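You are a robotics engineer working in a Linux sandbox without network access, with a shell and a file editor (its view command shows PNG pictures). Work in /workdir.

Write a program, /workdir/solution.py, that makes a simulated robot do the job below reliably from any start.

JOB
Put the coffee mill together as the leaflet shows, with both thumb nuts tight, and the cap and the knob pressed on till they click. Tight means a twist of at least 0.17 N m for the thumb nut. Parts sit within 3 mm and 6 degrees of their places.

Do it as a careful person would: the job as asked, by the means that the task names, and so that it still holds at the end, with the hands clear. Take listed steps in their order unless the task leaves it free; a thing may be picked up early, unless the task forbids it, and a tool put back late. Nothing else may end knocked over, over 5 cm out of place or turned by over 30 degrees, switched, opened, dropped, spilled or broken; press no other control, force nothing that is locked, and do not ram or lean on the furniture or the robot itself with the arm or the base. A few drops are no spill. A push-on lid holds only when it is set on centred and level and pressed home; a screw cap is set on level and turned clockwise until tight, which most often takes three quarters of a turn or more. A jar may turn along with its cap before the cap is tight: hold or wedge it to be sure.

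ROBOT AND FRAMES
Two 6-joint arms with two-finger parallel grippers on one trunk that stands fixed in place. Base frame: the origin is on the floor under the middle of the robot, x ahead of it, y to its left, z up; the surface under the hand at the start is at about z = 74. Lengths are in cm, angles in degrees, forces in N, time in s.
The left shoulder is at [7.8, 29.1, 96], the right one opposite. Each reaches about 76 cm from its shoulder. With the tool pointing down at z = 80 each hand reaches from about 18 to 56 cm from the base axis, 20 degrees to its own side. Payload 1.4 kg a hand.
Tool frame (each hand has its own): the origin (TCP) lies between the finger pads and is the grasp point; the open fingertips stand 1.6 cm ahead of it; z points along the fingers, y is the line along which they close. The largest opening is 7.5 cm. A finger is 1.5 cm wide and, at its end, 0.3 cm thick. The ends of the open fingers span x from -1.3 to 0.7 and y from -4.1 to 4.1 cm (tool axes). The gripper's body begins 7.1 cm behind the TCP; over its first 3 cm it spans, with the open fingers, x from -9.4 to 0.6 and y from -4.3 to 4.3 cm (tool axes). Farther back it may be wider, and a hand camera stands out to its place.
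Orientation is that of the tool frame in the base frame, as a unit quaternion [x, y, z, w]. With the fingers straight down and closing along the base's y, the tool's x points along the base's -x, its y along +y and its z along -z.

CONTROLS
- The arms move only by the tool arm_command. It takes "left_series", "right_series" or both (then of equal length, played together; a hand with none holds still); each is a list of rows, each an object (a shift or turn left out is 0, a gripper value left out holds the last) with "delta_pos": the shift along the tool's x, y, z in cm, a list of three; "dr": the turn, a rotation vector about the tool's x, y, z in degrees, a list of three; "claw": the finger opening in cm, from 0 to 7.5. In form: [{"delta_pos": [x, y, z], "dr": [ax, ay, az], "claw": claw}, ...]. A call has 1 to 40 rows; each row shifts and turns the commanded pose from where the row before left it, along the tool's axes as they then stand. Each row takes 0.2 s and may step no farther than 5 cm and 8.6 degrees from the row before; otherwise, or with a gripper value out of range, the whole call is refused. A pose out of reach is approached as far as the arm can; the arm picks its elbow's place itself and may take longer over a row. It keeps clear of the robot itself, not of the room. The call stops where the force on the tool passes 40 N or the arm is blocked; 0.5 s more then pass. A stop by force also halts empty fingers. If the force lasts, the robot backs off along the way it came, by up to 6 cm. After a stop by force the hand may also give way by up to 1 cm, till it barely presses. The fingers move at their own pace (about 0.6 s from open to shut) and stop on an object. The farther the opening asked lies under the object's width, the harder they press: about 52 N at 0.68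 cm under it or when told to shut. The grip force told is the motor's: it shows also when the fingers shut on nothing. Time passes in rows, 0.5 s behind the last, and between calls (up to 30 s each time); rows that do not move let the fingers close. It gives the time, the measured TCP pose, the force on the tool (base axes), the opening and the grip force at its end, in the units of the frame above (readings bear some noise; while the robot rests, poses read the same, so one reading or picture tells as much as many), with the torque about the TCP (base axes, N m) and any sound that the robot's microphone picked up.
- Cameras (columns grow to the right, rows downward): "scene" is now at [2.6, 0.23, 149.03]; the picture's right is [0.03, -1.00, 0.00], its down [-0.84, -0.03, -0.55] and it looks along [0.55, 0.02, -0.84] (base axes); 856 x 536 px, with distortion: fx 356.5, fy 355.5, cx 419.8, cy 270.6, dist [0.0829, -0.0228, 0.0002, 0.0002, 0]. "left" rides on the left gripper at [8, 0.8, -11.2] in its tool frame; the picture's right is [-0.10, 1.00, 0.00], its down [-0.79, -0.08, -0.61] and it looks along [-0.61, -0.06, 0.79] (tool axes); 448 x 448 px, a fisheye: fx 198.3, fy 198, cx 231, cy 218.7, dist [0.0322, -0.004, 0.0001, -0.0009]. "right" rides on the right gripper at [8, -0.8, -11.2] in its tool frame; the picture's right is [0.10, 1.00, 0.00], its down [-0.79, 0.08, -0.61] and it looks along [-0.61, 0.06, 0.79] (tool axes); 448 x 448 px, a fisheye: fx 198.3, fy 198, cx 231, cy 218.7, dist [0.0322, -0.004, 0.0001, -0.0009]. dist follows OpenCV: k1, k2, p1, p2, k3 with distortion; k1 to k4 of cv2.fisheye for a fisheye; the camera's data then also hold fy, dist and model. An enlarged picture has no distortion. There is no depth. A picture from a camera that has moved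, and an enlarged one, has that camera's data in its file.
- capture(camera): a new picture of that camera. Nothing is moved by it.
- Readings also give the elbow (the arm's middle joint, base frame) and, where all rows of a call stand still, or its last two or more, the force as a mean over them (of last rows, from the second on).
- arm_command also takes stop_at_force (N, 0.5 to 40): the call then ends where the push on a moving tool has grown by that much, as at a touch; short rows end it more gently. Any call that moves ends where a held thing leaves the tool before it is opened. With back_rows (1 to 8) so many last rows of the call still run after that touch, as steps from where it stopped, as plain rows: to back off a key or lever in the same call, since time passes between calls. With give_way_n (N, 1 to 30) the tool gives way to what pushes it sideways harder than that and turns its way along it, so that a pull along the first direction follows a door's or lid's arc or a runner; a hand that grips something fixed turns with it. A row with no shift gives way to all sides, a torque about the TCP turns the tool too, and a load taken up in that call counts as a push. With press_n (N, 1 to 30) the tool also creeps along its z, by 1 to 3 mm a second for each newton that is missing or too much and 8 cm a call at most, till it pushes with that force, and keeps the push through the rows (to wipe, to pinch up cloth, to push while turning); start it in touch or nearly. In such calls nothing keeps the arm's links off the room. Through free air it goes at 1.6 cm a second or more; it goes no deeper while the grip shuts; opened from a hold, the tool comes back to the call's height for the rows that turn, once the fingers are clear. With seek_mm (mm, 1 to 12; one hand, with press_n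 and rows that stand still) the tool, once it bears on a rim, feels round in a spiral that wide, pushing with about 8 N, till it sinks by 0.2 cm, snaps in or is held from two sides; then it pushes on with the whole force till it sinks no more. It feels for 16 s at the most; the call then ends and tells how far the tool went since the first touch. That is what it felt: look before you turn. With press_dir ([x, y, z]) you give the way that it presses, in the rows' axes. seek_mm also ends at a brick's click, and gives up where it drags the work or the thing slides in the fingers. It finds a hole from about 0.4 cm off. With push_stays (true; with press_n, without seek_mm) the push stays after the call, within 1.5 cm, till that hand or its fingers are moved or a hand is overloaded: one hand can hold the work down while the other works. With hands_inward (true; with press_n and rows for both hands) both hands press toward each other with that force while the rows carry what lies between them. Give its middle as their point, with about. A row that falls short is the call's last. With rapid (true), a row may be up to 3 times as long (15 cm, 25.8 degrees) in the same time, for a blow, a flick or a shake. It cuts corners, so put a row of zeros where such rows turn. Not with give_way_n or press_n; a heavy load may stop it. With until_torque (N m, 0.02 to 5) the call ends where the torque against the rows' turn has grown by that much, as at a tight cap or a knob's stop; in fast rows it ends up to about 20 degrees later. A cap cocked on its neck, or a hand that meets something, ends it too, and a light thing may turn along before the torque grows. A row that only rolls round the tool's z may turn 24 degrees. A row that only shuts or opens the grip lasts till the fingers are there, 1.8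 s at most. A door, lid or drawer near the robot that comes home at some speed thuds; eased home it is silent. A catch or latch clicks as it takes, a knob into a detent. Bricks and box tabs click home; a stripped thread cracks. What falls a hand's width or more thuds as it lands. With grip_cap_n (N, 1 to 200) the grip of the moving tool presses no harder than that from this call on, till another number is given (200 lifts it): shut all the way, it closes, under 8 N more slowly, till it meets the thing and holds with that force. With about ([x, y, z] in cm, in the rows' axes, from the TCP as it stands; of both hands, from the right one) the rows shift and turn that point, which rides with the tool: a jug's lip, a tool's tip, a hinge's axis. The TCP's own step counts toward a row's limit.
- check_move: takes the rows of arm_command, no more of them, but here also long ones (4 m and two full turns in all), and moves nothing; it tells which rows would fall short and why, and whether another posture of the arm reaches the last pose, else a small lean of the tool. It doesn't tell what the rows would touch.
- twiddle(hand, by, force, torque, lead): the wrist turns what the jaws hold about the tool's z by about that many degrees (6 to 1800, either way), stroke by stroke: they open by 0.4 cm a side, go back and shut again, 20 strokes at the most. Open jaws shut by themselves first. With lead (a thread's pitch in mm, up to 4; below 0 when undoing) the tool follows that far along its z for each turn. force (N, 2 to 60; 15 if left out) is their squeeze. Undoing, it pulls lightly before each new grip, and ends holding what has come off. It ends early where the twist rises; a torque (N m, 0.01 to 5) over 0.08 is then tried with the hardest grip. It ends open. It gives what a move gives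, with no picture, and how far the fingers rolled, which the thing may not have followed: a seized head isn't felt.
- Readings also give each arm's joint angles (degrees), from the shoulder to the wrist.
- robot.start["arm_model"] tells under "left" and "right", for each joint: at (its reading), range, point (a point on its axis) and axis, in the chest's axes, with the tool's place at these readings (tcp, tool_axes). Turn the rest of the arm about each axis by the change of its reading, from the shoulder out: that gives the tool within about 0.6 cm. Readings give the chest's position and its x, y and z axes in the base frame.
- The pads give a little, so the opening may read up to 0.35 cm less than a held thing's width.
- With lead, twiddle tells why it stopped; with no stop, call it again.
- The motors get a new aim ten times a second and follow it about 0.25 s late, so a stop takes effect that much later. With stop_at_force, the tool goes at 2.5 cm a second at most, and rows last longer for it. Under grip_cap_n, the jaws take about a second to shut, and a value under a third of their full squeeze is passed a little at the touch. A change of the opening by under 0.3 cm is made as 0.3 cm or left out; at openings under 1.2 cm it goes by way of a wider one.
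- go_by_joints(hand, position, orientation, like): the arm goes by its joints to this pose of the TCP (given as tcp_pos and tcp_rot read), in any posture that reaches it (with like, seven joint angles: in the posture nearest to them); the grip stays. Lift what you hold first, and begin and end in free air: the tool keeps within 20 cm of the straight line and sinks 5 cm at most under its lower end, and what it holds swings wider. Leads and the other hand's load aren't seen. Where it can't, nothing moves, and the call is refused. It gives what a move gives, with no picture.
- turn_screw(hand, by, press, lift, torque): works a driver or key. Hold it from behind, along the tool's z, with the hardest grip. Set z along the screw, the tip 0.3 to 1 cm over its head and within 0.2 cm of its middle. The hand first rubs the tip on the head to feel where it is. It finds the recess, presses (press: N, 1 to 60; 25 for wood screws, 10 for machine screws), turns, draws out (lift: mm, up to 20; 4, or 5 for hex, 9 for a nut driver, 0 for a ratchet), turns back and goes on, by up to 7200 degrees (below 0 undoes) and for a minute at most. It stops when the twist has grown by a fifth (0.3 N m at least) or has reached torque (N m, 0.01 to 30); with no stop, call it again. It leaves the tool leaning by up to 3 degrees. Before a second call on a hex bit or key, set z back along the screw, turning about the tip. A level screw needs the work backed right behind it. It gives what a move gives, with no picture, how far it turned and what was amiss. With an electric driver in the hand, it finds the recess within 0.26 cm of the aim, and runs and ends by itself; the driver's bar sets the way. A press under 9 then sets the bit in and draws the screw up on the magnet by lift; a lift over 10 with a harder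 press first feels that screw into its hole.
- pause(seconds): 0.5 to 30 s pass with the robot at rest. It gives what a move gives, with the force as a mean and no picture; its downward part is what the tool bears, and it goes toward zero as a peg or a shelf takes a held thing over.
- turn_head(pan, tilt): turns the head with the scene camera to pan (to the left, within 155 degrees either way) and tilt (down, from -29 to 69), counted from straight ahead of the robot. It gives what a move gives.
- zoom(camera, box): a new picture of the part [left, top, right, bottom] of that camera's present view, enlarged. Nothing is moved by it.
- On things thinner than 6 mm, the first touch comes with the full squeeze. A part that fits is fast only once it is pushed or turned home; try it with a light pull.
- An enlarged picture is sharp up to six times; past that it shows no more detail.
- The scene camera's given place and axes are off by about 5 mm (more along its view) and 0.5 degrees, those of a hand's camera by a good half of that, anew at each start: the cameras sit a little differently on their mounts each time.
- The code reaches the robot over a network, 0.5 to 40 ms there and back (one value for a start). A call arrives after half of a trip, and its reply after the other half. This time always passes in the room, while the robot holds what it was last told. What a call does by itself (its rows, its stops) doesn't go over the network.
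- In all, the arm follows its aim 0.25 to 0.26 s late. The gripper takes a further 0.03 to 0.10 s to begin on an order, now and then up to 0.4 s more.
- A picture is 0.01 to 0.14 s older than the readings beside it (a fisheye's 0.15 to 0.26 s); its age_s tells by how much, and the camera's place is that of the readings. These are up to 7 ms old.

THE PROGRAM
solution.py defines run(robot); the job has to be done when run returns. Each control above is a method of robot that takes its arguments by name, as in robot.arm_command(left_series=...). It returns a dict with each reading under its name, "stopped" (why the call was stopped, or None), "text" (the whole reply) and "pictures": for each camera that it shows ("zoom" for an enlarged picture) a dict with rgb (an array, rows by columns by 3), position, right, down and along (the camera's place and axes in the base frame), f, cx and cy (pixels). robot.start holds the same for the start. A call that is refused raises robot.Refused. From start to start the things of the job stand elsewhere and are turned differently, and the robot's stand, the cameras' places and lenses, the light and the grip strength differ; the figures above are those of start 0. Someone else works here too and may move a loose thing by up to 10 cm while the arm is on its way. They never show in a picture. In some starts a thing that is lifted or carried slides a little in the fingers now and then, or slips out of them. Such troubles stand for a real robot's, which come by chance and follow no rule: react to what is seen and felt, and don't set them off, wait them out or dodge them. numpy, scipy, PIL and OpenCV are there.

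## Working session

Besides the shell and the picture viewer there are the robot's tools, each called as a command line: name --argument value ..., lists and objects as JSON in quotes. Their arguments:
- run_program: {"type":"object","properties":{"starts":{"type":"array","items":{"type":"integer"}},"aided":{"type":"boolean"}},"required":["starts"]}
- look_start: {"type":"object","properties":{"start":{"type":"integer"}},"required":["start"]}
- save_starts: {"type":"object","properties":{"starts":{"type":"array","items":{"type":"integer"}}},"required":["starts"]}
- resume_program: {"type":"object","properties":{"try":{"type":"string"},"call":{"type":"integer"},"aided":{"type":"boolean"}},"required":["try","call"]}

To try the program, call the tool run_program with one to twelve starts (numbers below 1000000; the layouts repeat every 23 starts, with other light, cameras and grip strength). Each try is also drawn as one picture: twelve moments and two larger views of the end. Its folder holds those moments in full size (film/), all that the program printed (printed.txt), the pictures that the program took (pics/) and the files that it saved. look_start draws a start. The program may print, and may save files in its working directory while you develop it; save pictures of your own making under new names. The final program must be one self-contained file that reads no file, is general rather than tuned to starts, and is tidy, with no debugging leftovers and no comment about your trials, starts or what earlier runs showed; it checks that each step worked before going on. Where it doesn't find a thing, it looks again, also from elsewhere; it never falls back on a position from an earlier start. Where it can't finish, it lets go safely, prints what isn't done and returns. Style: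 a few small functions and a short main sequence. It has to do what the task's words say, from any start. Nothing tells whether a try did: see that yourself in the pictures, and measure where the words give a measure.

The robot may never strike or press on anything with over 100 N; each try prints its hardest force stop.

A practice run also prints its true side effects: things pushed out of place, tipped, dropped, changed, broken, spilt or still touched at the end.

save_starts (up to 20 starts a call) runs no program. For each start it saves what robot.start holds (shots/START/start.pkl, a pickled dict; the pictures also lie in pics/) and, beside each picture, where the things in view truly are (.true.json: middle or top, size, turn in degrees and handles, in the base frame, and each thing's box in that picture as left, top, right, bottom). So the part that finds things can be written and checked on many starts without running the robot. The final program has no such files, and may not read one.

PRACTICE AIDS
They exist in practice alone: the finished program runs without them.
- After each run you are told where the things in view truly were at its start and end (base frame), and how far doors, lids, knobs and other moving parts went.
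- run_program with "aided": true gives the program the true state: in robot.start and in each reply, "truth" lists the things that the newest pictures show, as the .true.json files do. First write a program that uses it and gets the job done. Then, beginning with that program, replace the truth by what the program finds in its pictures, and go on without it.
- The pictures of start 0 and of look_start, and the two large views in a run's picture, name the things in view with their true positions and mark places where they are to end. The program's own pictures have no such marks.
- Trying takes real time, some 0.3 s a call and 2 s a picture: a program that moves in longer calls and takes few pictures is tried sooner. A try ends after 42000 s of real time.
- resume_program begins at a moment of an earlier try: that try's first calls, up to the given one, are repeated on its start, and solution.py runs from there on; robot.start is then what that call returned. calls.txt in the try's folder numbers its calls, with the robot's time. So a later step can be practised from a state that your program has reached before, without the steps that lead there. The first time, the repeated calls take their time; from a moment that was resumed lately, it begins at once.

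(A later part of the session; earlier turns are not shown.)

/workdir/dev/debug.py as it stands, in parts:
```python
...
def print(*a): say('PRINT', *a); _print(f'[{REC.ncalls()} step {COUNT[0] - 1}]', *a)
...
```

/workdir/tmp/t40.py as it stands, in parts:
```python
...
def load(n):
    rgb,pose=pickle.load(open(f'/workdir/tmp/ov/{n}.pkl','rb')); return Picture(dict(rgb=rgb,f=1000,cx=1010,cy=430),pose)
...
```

```bash
cd /workdir; cp -r src old/src_v14; awk '/STEP 12/{f=1} /STEP 16/{f=0} f' runs/059_start717/log.txt | sed 's/\] \[[-0-9., ]*\]$/]/' | cut -c1-215 | grep -v "ease settle\|watch . c[ar][pa]\|watch . knob"
```

```text
[517 1163s] STEP 12 the cap
[517 1163s] pick right cap [ 35.64 -44.02  74.00] lean 20 w 1.57 q [-22.00  29.00 123.00  22.00  18.00  64.00]
[522 1176s]     ease reach_down [ 0.09 -0.16  0.05 -0.16 -0.15 -0.07]
[525 1182s]     grip (0,) 1.44
[527 1184s]   see_load r cap 0.84 [ 0.05  0.03  0.02 -1.27  0.53  0.01] 
[529 1194s]   watch r case 0.77 [-0.08  0.06 -0.12  0.08  0.41  0.39]
[530 1194s]   see_load r cap 0.85 [ 0.01  0.00 -0.01 -0.16  0.27 -0.00] 
[532 1198s]   see_load r cap 0.84 [-0.00 -0.00  0.00 -0.00 -0.07  0.00] 
[533 1198s]   watch r case 0.75 [ 0.03 -0.03 -0.06  0.02  0.18 -0.10]
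[535 1204s]     ease slide_home [-0.07 -0.01  0.11  0.10 -0.10  0.10]
[536 1206s]     ease slide_home [-0.00 -0.03  0.30  0.41 -0.23  0.02]
[539 1209s]   check_seated r cap 0.89 [-0.13 -0.13  0.31 -0.19 -0.27  0.00] 
[539 1209s]   TRUE case [-0.37 -0.19  0.04 -0.06] shaft[-0.1, -0.0, 5.4]y89t1 ring[-0.1, -0.1, 7.9]y88t0 hopper[-0.2, -0.0, 9.7]y-135t0 lid[-0.2, -0.0, 13.9]y-12t0 spacer[-0.2, -0.0, 15.6]y157t0 crank[-0.1, -0.1, 15
[539 1209s] STEP 13 pressing it on
[540 1210s]     grip (0.25,) 0.26
[542 1215s]   watch r case 0.83 [-0.11 -0.02 -0.05 -0.11  0.30  0.21]
[545 1223s]     ease press_cap [-0.04 -0.09  0.23 -0.11  0.34 -0.06]
[546 1224s]     follow 2 [-0.03 -0.05 -0.05 -0.05  0.10  0.11] 0.02 [1.6, 1.9, 5.8] 0.26
[547 1225s]     follow 2 [-0.05 -0.04 -0.08 -0.19  0.18  0.10] 0.04 [0.5, 1.2, 7.6] 0.26
[548 1226s]     follow 2 [-0.19 -0.09 -0.13 -0.12  0.32  0.12] 0.0 [-0.6, 0.6, 9.3] 0.29
[549 1228s]   >> heard: snap
[549 1228s]     follow 2 [-0.20 -0.02 -0.33 -0.52  0.79  0.12] 0.02 [-1.0, -0.7, 11.8] 0.29
[550 1229s] STEP 14 the knob
[550 1229s] pick right knob [ 35.00 -27.00  74.00] lean 20 w 2.9 q [  2.00  21.00 131.00  24.00 -19.00 -74.00]
[555 1242s]     ease reach_down [-0.07  0.04 -0.04 -0.11  0.13 -0.06]
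[556 1243s]     grip (0,) 2.75
[558 1245s]   see_load r knob 0.83 [-0.05  0.09 -0.06 -0.56 -0.36  0.00] 
[560 1254s]   watch r case 0.77 [ 0.12  0.19  0.19  0.26 -0.18 -0.36]
[561 1254s]   see_load r knob 0.88 [-0.01 -0.00 -0.00 -0.05  0.10 -0.00] 
[563 1258s]   see_load r knob 0.88 [-0.00  0.00  0.00  0.01  0.01  0.00] 
[564 1258s]   watch r case 0.74 [-0.06  0.02  0.12  0.20 -0.10  0.07]
[565 1258s]   check_seated r crank 0.73 [ 0.04 -0.02  0.07 -3.83 -0.31 -0.91] 
[565 1258s]   TRUE case [-0.37 -0.28  0.01  0.08] shaft[-0.1, -0.0, 5.4]y89t0 ring[-0.1, -0.1, 7.9]y88t0 hopper[-0.2, -0.0, 9.7]y-135t0 lid[-0.2, -0.0, 13.9]y-12t0 spacer[-0.2, -0.0, 15.6]y157t0 crank[-0.1, -0.0, 16
[568 1266s]     ease slide_home [ 0.09  0.11  0.48  0.66 -0.68 -0.06]
[569 1269s]   >> heard: pop
[569 1269s]     ease slide_home [-0.00  0.08  0.11  0.16 -0.02  0.12]
[570 1272s]     ease slide_home [-0.06  0.02  0.03  0.28 -0.21  0.01]
[573 1274s]   check_seated r knob 0.94 [-0.07 -0.03 -0.17 -0.53 -2.16 -0.15] 
[573 1274s]   TRUE case [-0.37 -0.28  0.01  0.08] shaft[-0.1, -0.0, 5.4]y88t0 ring[-0.1, -0.1, 7.9]y88t0 hopper[-0.2, -0.0, 9.7]y-135t0 lid[-0.2, -0.0, 13.9]y-12t0 spacer[-0.2, -0.0, 15.6]y156t0 crank[-0.1, -0.0, 15
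[573 1274s] STEP 15 pressing it on
[576 1289s]   watch l case 0.65 [-0.36  0.05 -0.14  0.33  0.21 -0.46]
[578 1292s]   watch l case 0.68 [ 0.03 -0.07 -0.26  0.09 -0.38  0.51]
[581 1302s]     ease pinch_knob [ 0.04 -0.01 -0.12  0.03 -0.20  0.10]
[582 1308s]   >> heard: snap, snap
[582 1308s]     grip (0, 6) 4.32
[583 1309s]     grip (7.2,) 7.23
[586 1318s]   watch l case 0.72 [ 0.46 -0.10  0.05  0.07 -0.02  0.25]
[587 1318s]   check_seated l crank 0.82 [ 0.07 -0.03  0.07  0.08  1.13 -0.22] 
[587 1318s]   TRUE case [-0.26 -0.20  0.08  0.05] shaft[-0.1, -0.0, 5.4]y88t0 ring[-0.1, -0.1, 7.9]y88t0 hopper[-0.2, -0.0, 9.7]y-135t0 lid[-0.2, -0.0, 13.9]y-12t0 spacer[-0.2, -0.0, 15.6]y156t0 crank[-0.1, 0.1, 16.
[588 1318s]   check_seated l knob 0.98 [-0.00  0.07  0.09 -0.44 -2.88 -0.12] 
[588 1318s]   TRUE case [-0.26 -0.20  0.08  0.05] shaft[-0.1, -0.0, 5.4]y88t0 ring[-0.1, -0.1, 7.9]y88t0 hopper[-0.2, -0.0, 9.7]y-135t0 lid[-0.2, -0.0, 13.9]y-12t0 spacer[-0.2, -0.0, 15.6]y156t0 crank[-0.1, 0.1, 16.
[589 1318s]   check_seated l cap 0.84 [ 0.02  0.08  0.05  0.94 -0.18 -0.02] 
[589 1318s]   TRUE case [-0.26 -0.20  0.08  0.05] shaft[-0.1, -0.0, 5.4]y88t0 ring[-0.1, -0.1, 7.9]y88t0 hopper[-0.2, -0.0, 9.7]y-135t0 lid[-0.2, -0.0, 13.9]y-12t0 spacer[-0.2, -0.0, 15.6]y156t0 crank[-0.1, 0.1, 16.
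[592 1333s]   watch r case 0.79 [-0.04 -0.05  0.01 -0.22  0.29  0.30]
[594 1336s]   watch r case 0.79 [ 0.01 -0.09  0.01 -0.08  0.24  0.09]
[598 1346s]     ease press_cap [-0.06 -0.06  0.12 -0.07  0.12 -0.16]
[599 1347s]     follow 2 [-0.03  0.01 -0.04  0.04 -0.11 -0.00] 0.01 [-0.4, 0.4, 3.6] 0.32
[600 1348s]     follow 2 [-0.00  0.01 -0.11  0.00  0.00  0.00] -0.03 [-0.3, -0.5, 5.2] 0.32
[601 1350s]     follow 2 [-0.04  0.06 -0.14 -0.11 -0.04  0.10] 0.01 [-0.5, -0.8, 9.1] 0.32
[602 1351s]     follow 2 [-0.02  0.01 -0.18 -0.12 -0.04  0.10] 0.0 [1.1, 0.9, 13.6] 0.32
[603 1352s]     follow 2 [-0.04  0.03 -0.21 -0.15  0.07  0.10] 0.0 [-0.4, 0.8, 15.9] 0.32
[604 1353s]     follow 2 [-0.03 -0.03 -0.24 -0.37  0.35  0.10] 0.0 [-0.3, 0.6, 20.0] 0.32
[605 1354s]     follow 2 [-0.08 -0.09 -0.36 -0.56  0.53  0.10] -0.02 [-0.1, 0.7, 22.8] 0.32
[606 1355s]     follow 2 [-0.16 -0.10 -0.47 -0.67  0.87  0.07] 0.02 [0.4, 0.7, 25.6] 0.32
[607 1356s]     follow 2 [-0.18 -0.07 -0.82 -1.04  1.22  0.17] 0.02 [0.1, 0.8, 27.9] 0.32
[608 1357s]     follow 2 [-0.16 -0.12 -0.85 -1.03  1.22  0.06] -0.05 [0.2, 1.6, 32.8] 0.32
[609 1358s]     follow 2 [-0.19 -0.11 -0.87 -1.04  1.22  0.17] 0.03 [0.4, -0.4, 34.0] 0.32
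[610 1359s]   >> stopped in row 3 (right hand): the force on the tool passed its limit at 40 N (the readings are from after the stop); the commanded pose is now the measured one
[611 1360s]     follow 2 [-0.09  0.01 -0.05 -0.37  0.36  0.10] 0.0 [0.1, -0.2, 0.9] 0.32
[612 1362s] PRINT Trouble: the cap did not click
[622 1369s] PRINT closer holder [49.3, -25.1, 75.0] tilt 0 axis -83 share 0.93
[622 1369s] SURVEY case(35.7,-10.0,170) drawer(36.8,14.1,-41) leaflet(68.2,-16.9,-2) holder(49.3,-25.1,83) missing []
[624 1388s]   watch l case 0.71 [-0.14  0.11  0.37  0.44  0.45 -0.14]
[626 1391s]   watch l case 0.74 [-0.07  0.15  0.01  0.34  0.08  0.26]
[628 1398s]     ease pinch_knob [ 0.05  0.04  0.09 -0.08  0.32  0.02]
[629 1404s]     grip (0, 6) 4.35
[630 1405s]     grip (0, 12) 4.35
[631 1406s]     grip (0, 18) 4.32
[632 1407s]     grip (0, 25) 4.29
[633 1408s]     grip (0, 35) 4.29
[634 1408s]     grip (0, 50) 4.29
[635 1410s]     grip (7.2,) 7.17
[638 1419s]   watch l case 0.73 [ 0.20  0.26  0.54 -0.21 -0.54 -0.19]
[639 1419s]   check_seated l crank 0.82 [ 0.20 -0.11  0.03  0.12  0.05 -0.10] 
[639 1419s]   TRUE case [-0.18 -0.22  0.27  0.27] shaft[-0.1, -0.0, 5.4]y88t0 ring[-0.1, -0.1, 7.9]y88t0 hopper[-0.2, -0.0, 9.7]y-135t0 lid[-0.2, -0.0, 13.9]y-12t0 spacer[-0.2, -0.0, 15.6]y156t0 crank[-0.1, 0.1, 16.
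[640 1419s]   check_seated l knob 0.97 [-0.00  0.09  0.12 -0.28 -2.30 -0.06] 
[640 1419s]   TRUE case [-0.18 -0.22  0.27  0.27] shaft[-0.1, -0.0, 5.4]y88t0 ring[-0.1, -0.1, 7.9]y88t0 hopper[-0.2, -0.0, 9.7]y-135t0 lid[-0.2, -0.0, 13.9]y-12t0 spacer[-0.2, -0.0, 15.6]y156t0 crank[-0.1, 0.1, 16.
[641 1419s]   check_seated l cap 0.88 [ 0.21 -0.09 -0.11  1.49  0.40  0.01] 
[641 1419s]   TRUE case [-0.18 -0.22  0.27  0.27] shaft[-0.1, -0.0, 5.4]y88t0 ring[-0.1, -0.1, 7.9]y88t0 hopper[-0.2, -0.0, 9.7]y-135t0 lid[-0.2, -0.0, 13.9]y-12t0 spacer[-0.2, -0.0, 15.6]y156t0 crank[-0.1, 0.1, 16.
```

```bash
cd /workdir; grep "TRUE" runs/059_start717/log.txt | awk -F'spacer' '{print substr($1,1,12), $2}' | tail -14 | cut -c1-200; echo; for r in 059_start716 059_start712 059_start710 059_start713; do grep "TRUE" runs/$r/log.txt | awk -F'spacer' '{print substr($1,1,12), $2}' | tail -1 | cut -c1-200; done; grep -c "pop" runs/05[579]*/log.txt | grep -v ":0"
```

```text
[493 1109s]  [-0.1, -0.0, 15.6]y157t0 nut[5.0, 4.9, 10.1]y33t0 nut[-5.0, -5.0, 10.1]y-86t0
[517 1163s]  [-0.2, -0.0, 15.6]y157t0 crank[-0.1, 0.0, 15.8]y0t5 nut[5.0, 4.9, 10.1]y33t0 nut[-5.0, -5.0, 10.1]y-86t0
[539 1209s]  [-0.2, -0.0, 15.6]y157t0 crank[-0.1, -0.1, 15.8]y0t5 nut[5.0, 4.9, 10.1]y33t0 nut[-5.0, -5.0, 10.1]y-86t0 cap[-0.2, -0.1, 18.0]y-69t1
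[565 1258s]  [-0.2, -0.0, 15.6]y157t0 crank[-0.1, -0.0, 16.0]y-1t4 nut[5.0, 4.9, 10.1]y33t0 nut[-5.0, -5.0, 10.1]y-86t0 cap[-0.2, -0.0, 17.9]y-69t0 knob[8.0, -0.1, 18.9]y87t3
[573 1274s]  [-0.2, -0.0, 15.6]y156t0 crank[-0.1, -0.0, 15.8]y-2t6 nut[5.0, 4.9, 10.1]y33t0 nut[-5.0, -5.0, 10.1]y-86t0 cap[-0.1, -0.0, 17.8]y-70t6 knob[8.3, -0.3, 16.8]y86t6
[587 1318s]  [-0.2, -0.0, 15.6]y156t0 crank[-0.1, 0.1, 16.2]y-2t3 nut[5.0, 4.9, 10.1]y33t0 nut[-5.0, -5.0, 10.1]y-86t0 cap[-0.2, -0.0, 17.9]y-70t0 knob[8.2, -0.3, 17.1]y86t3
[588 1318s]  [-0.2, -0.0, 15.6]y156t0 crank[-0.1, 0.1, 16.2]y-2t3 nut[5.0, 4.9, 10.1]y33t0 nut[-5.0, -5.0, 10.1]y-86t0 cap[-0.2, -0.0, 17.9]y-70t0 knob[8.2, -0.3, 17.1]y86t3
[589 1318s]  [-0.2, -0.0, 15.6]y156t0 crank[-0.1, 0.1, 16.2]y-2t3 nut[5.0, 4.9, 10.1]y33t0 nut[-5.0, -5.0, 10.1]y-86t0 cap[-0.2, -0.0, 17.9]y-70t0 knob[8.2, -0.3, 17.1]y86t3
[639 1419s]  [-0.2, -0.0, 15.6]y156t0 crank[-0.1, 0.1, 16.2]y-2t2 nut[5.0, 4.9, 10.1]y33t0 nut[-5.0, -5.0, 10.1]y-86t0 cap[-0.2, -0.0, 17.9]y-70t0 knob[8.2, -0.3, 17.1]y86t2
[640 1419s]  [-0.2, -0.0, 15.6]y156t0 crank[-0.1, 0.1, 16.2]y-2t2 nut[5.0, 4.9, 10.1]y33t0 nut[-5.0, -5.0, 10.1]y-86t0 cap[-0.2, -0.0, 17.9]y-70t0 knob[8.2, -0.3, 17.1]y86t2
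[641 1419s]  [-0.2, -0.0, 15.6]y156t0 crank[-0.1, 0.1, 16.2]y-2t2 nut[5.0, 4.9, 10.1]y33t0 nut[-5.0, -5.0, 10.1]y-86t0 cap[-0.2, -0.0, 17.9]y-70t0 knob[8.2, -0.3, 17.1]y86t2
[677 1513s]  [-0.2, -0.0, 15.6]y156t0 crank[-0.1, 0.1, 16.2]y-2t2 drawer[-0.0, -5.1, 1.2]y0t0 nut[5.0, 4.9, 10.1]y33t0 nut[-5.0, -5.0, 10.1]y-86t0 cap[-0.2, -0.0, 17.9]y-70t0 knob[8.2, -0.3, 17.1]y86t
[690 1537s]  [-0.2, -0.0, 15.6]y156t0 crank[-0.1, 0.1, 16.2]y-2t2 drawer[-0.1, -2.3, 1.2]y0t0 nut[5.0, 4.9, 10.1]y33t0 nut[-5.0, -5.0, 10.1]y-86t0 cap[-0.2, -0.0, 17.9]y-70t0 knob[8.2, -0.3, 17.1]y86t
[701 1548s]  [-0.2, -0.0, 15.6]y156t0 crank[-0.1, 0.1, 16.2]y-2t2 drawer[-0.1, -2.3, 1.2]y0t0 nut[5.0, 4.9, 10.1]y33t0 nut[-5.0, -5.0, 10.1]y-86t0 cap[-0.2, -0.0, 17.9]y-70t0 knob[8.2, -0.3, 17.1]y86t

[732 1702s]  [0.0, 0.0, 15.6]y-41t1 crank[0.0, -0.0, 15.9]y1t5 drawer[0.0, -2.2, 1.2]y-0t0 nut[-4.9, -5.0, 10.1]y-17t0 nut[5.0, 5.0, 10.1]y-25t0 cap[0.1, 0.0, 17.9]y-4t0 knob[8.4, 0.2, 16.7]y141t5
[674 1480s]  [0.0, 0.0, 15.6]y96t1 crank[0.1, -0.1, 15.9]y1t5 drawer[-0.1, -2.3, 1.2]y-0t0 nut[4.9, 5.0, 10.1]y119t0 nut[-4.9, -5.0, 10.1]y-74t0 cap[0.0, 0.0, 17.9]y86t0 knob[8.3, 0.1, 16.7]y-80t5
[732 1738s]  [0.1, 0.1, 15.6]y-86t1 crank[0.1, 0.1, 15.8]y2t6 drawer[0.0, -2.2, 1.2]y0t0 nut[-4.9, -5.0, 10.1]y-19t0 nut[4.9, 5.0, 10.1]y106t0 cap[0.1, 0.2, 17.9]y83t1 knob[8.5, 0.5, 16.6]y-31t6
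[778 1862s]  [-0.1, 0.0, 15.6]y38t1 crank[-0.1, 0.0, 16.0]y0t4 drawer[-0.1, -2.2, 1.2]y0t0 nut[5.0, 5.0, 10.1]y-10t0 nut[-5.0, -5.0, 10.1]y176t0 cap[-0.2, -0.0, 17.9]y164t0 knob[8.2, 0.1, 16.8]y18t4
runs/059_start717/log.txt:1
```

```bash
cd /workdir
cat > tmp/t50.py <<'E'
import glob,pickle,numpy as np,sys
for d in sorted(sum((glob.glob('/workdir/runs/'+g) for g in sys.argv[1:]),[])):
    try: log=pickle.load(open(d+'/log.pkl','rb'))
    except Exception: continue
    T={}
    for name,kw,r in log:
        for t in r.get('truth',[]) if r['pictures'] else []: T[t['name'].split()[-1]]=t
    if 'crank' not in T or T['crank']['centre'][2]<90 or T['knob']['centre'][2]<90: continue
    c=T['case']; a=np.radians(c['yaw']); R=np.array([[np.cos(a),np.sin(a)],[-np.sin(a),np.cos(a)]])
    rel=lambda k:(R@(np.array(T[k]['centre'][:2])-c['centre'][:2])).round(2).tolist()
    print(d[-12:],'crank t',T['crank']['tilt'],T['crank']['centre'][2],T['crank']['foot_top_z'],'yaw',(T['crank']['yaw']-c['yaw']+180)%360-180,'knob',T['knob']['foot_top_z'],'cap',T['cap']['foot_top_z'],rel('cap'),'hop',rel('hopper'),'shaft t',T['shaft']['tilt'])
print(T['crank'])
E
python tmp/t50.py '048*' '055*' '057*' '059*'
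```

```text
048_start115 crank t 4 91.4 [89.9, 92.8] yaw 1.0 knob [90.8, 94.5] cap [91.9, 93.7] [-0.03, -0.09] hop [-0.09, 0.03] shaft t 0
048_start116 crank t 5 91.3 [89.8, 92.8] yaw 0.0 knob [90.7, 94.4] cap [91.9, 93.7] [0.05, 0.22] hop [-0.01, 0.14] shaft t 1
048_start117 crank t 6 91.3 [89.8, 92.9] yaw -2.0 knob [90.6, 94.4] cap [91.9, 93.8] [0.13, 0.15] hop [0.07, 0.07] shaft t 1
048_start118 crank t 5 91.3 [89.8, 92.9] yaw -1.0 knob [90.7, 94.4] cap [91.9, 93.7] [0.1, 0.01] hop [0.0, 0.0] shaft t 1
048_start119 crank t 5 91.3 [89.8, 92.9] yaw -1.0 knob [90.6, 94.4] cap [91.9, 93.8] [0.06, 0.22] hop [-0.01, 0.14] shaft t 1
048_start120 crank t 5 91.3 [89.8, 92.8] yaw -1.0 knob [90.7, 94.4] cap [91.9, 93.7] [0.1, 0.02] hop [0.0, 0.0] shaft t 0
048_start121 crank t 5 91.3 [89.8, 92.8] yaw -1.0 knob [90.7, 94.4] cap [91.9, 93.7] [0.02, 0.1] hop [-0.08, 0.12] shaft t 0
048_start122 crank t 5 91.3 [89.9, 92.8] yaw 0.0 knob [90.7, 94.4] cap [91.9, 93.7] [0.0, 0.0] hop [0.0, 0.0] shaft t 0
/055_start38 crank t 5 91.4 [89.9, 92.8] yaw 2.0 knob [90.8, 94.5] cap [91.9, 93.7] [-0.01, 0.14] hop [-0.01, 0.14] shaft t 1
055_start601 crank t 5 91.4 [89.9, 92.8] yaw 0.0 knob [90.8, 94.5] cap [91.9, 93.7] [0.0, 0.0] hop [0.0, 0.0] shaft t 0
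055_start607 crank t 5 91.4 [89.9, 92.8] yaw 1.0 knob [90.8, 94.5] cap [91.9, 93.7] [-0.07, 0.08] hop [-0.14, 0.01] shaft t 0
055_start614 crank t 5 91.4 [89.9, 92.8] yaw -46.0 knob [90.8, 94.5] cap [91.9, 93.7] [0.03, 0.1] hop [0.03, 0.1] shaft t 0
055_start637 crank t 5 91.4 [89.9, 92.8] yaw 1.0 knob [90.8, 94.4] cap [91.9, 93.7] [0.04, 0.09] hop [0.0, 0.0] shaft t 0
055_start644 crank t 5 91.4 [89.9, 92.8] yaw -1.0 knob [90.7, 94.5] cap [91.9, 93.7] [0.01, 0.14] hop [-0.06, 0.08] shaft t 1
055_start651 crank t 5 91.3 [89.9, 92.8] yaw 3.0 knob [90.7, 94.4] cap [91.9, 93.7] [0.09, -0.04] hop [0.0, 0.0] shaft t 0
055_start652 crank t 5 91.3 [89.8, 92.8] yaw -2.0 knob [90.7, 94.4] cap [91.9, 93.7] [0.09, 0.21] hop [-0.06, 0.08] shaft t 1
057_start614 crank t 5 91.4 [89.9, 92.8] yaw -1.0 knob [90.8, 94.4] cap [91.9, 93.7] [-0.09, 0.04] hop [-0.09, 0.04] shaft t 0
057_start620 crank t 5 91.4 [89.9, 92.8] yaw 1.0 knob [90.7, 94.4] cap [91.9, 93.7] [0.0, 0.0] hop [0.0, 0.0] shaft t 0
057_start627 crank t 5 91.4 [89.9, 92.8] yaw -1.0 knob [90.8, 94.5] cap [91.9, 93.7] [-0.05, -0.09] hop [-0.05, -0.09] shaft t 0
057_start631 crank t 5 91.3 [89.8, 92.8] yaw -1.0 knob [90.7, 94.4] cap [91.9, 93.7] [0.0, 0.0] hop [-0.09, -0.03] shaft t 0
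057_start635 crank t 5 91.4 [89.9, 92.8] yaw 1.0 knob [90.8, 94.5] cap [91.9, 93.7] [-0.02, -0.1] hop [-0.12, -0.08] shaft t 0
057_start644 crank t 5 91.4 [89.9, 92.8] yaw -2.0 knob [90.8, 94.5] cap [91.9, 93.7] [0.0, 0.0] hop [-0.06, 0.08] shaft t 0
057_start649 crank t 5 91.4 [89.8, 92.9] yaw -1.0 knob [90.7, 94.4] cap [91.9, 93.7] [0.09, 0.03] hop [0.0, 0.0] shaft t 1
057_start656 crank t 5 91.3 [89.8, 92.8] yaw 1.0 knob [90.7, 94.4] cap [91.9, 93.7] [0.02, -0.1] hop [-0.08, -0.11] shaft t 0
059_start705 crank t 5 91.4 [89.9, 92.8] yaw 2.0 knob [90.7, 94.5] cap [91.9, 93.7] [-0.08, 0.07] hop [-0.08, 0.07] shaft t 0
059_start710 crank t 6 91.3 [89.8, 92.9] yaw 2.0 knob [90.6, 94.4] cap [91.9, 93.8] [0.13, 0.16] hop [0.06, 0.08] shaft t 1
059_start711 crank t 5 91.3 [89.8, 92.8] yaw -1.0 knob [90.7, 94.4] cap [91.9, 93.7] [0.12, 0.16] hop [-0.02, 0.14] shaft t 1
059_start712 crank t 5 91.4 [89.9, 92.8] yaw 1.0 knob [90.7, 94.4] cap [91.9, 93.7] [0.0, 0.0] hop [-0.1, -0.02] shaft t 0
059_start713 crank t 4 91.4 [90.0, 92.8] yaw 0.0 knob [90.8, 94.5] cap [91.9, 93.7] [-0.22, -0.03] hop [-0.22, -0.03] shaft t 1
059_start714 crank t 5 91.4 [89.9, 92.8] yaw 0.0 knob [90.8, 94.4] cap [91.9, 93.7] [-0.08, 0.07] hop [-0.08, 0.07] shaft t 0
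059_start715 crank t 4 91.4 [90.0, 92.8] yaw -1.0 knob [90.8, 94.5] cap [91.9, 93.7] [-0.12, 0.08] hop [-0.12, 0.08] shaft t 0
059_start716 crank t 5 91.4 [89.9, 92.8] yaw 1.0 knob [90.7, 94.5] cap [91.9, 93.7] [0.1, 0.02] hop [0.0, 0.0] shaft t 0
059_start717 crank t 2 91.5 [90.2, 92.8] yaw -2.0 knob [91.1, 94.7] cap [91.9, 93.7] [-0.2, -0.03] hop [-0.2, -0.03] shaft t 0
059_start728 crank t 5 91.3 [89.8, 92.8] yaw 2.0 knob [90.7, 94.4] cap [91.9, 93.7] [0.06, 0.08] hop [-0.08, 0.06] shaft t 1
{'name': 'mill crank', 'centre': [46.0, -3.0, 91.3], 'size': [10.2, 2.2, 2.1], 'yaw': -140.0, 'tilt': 5, 'foot_top_z': [89.8, 92.8]}
```

```bash
cd /workdir && ls && wc -l src/*.py && ls runs | tail -5
```

```text
dev
old
pics
runs
shots
solution.py
src
start0
tmp
   146 src/a_geom.py
   144 src/b_shapes.py
   108 src/c_parts.py
   126 src/d_fit.py
   207 src/e_arm.py
   452 src/f_plan.py
   233 src/g_find.py
   183 src/h_bench.py
   450 src/i_steps.py
    39 src/j_main.py
  2088 total
059_start714
059_start715
059_start716
059_start717
059_start728
```

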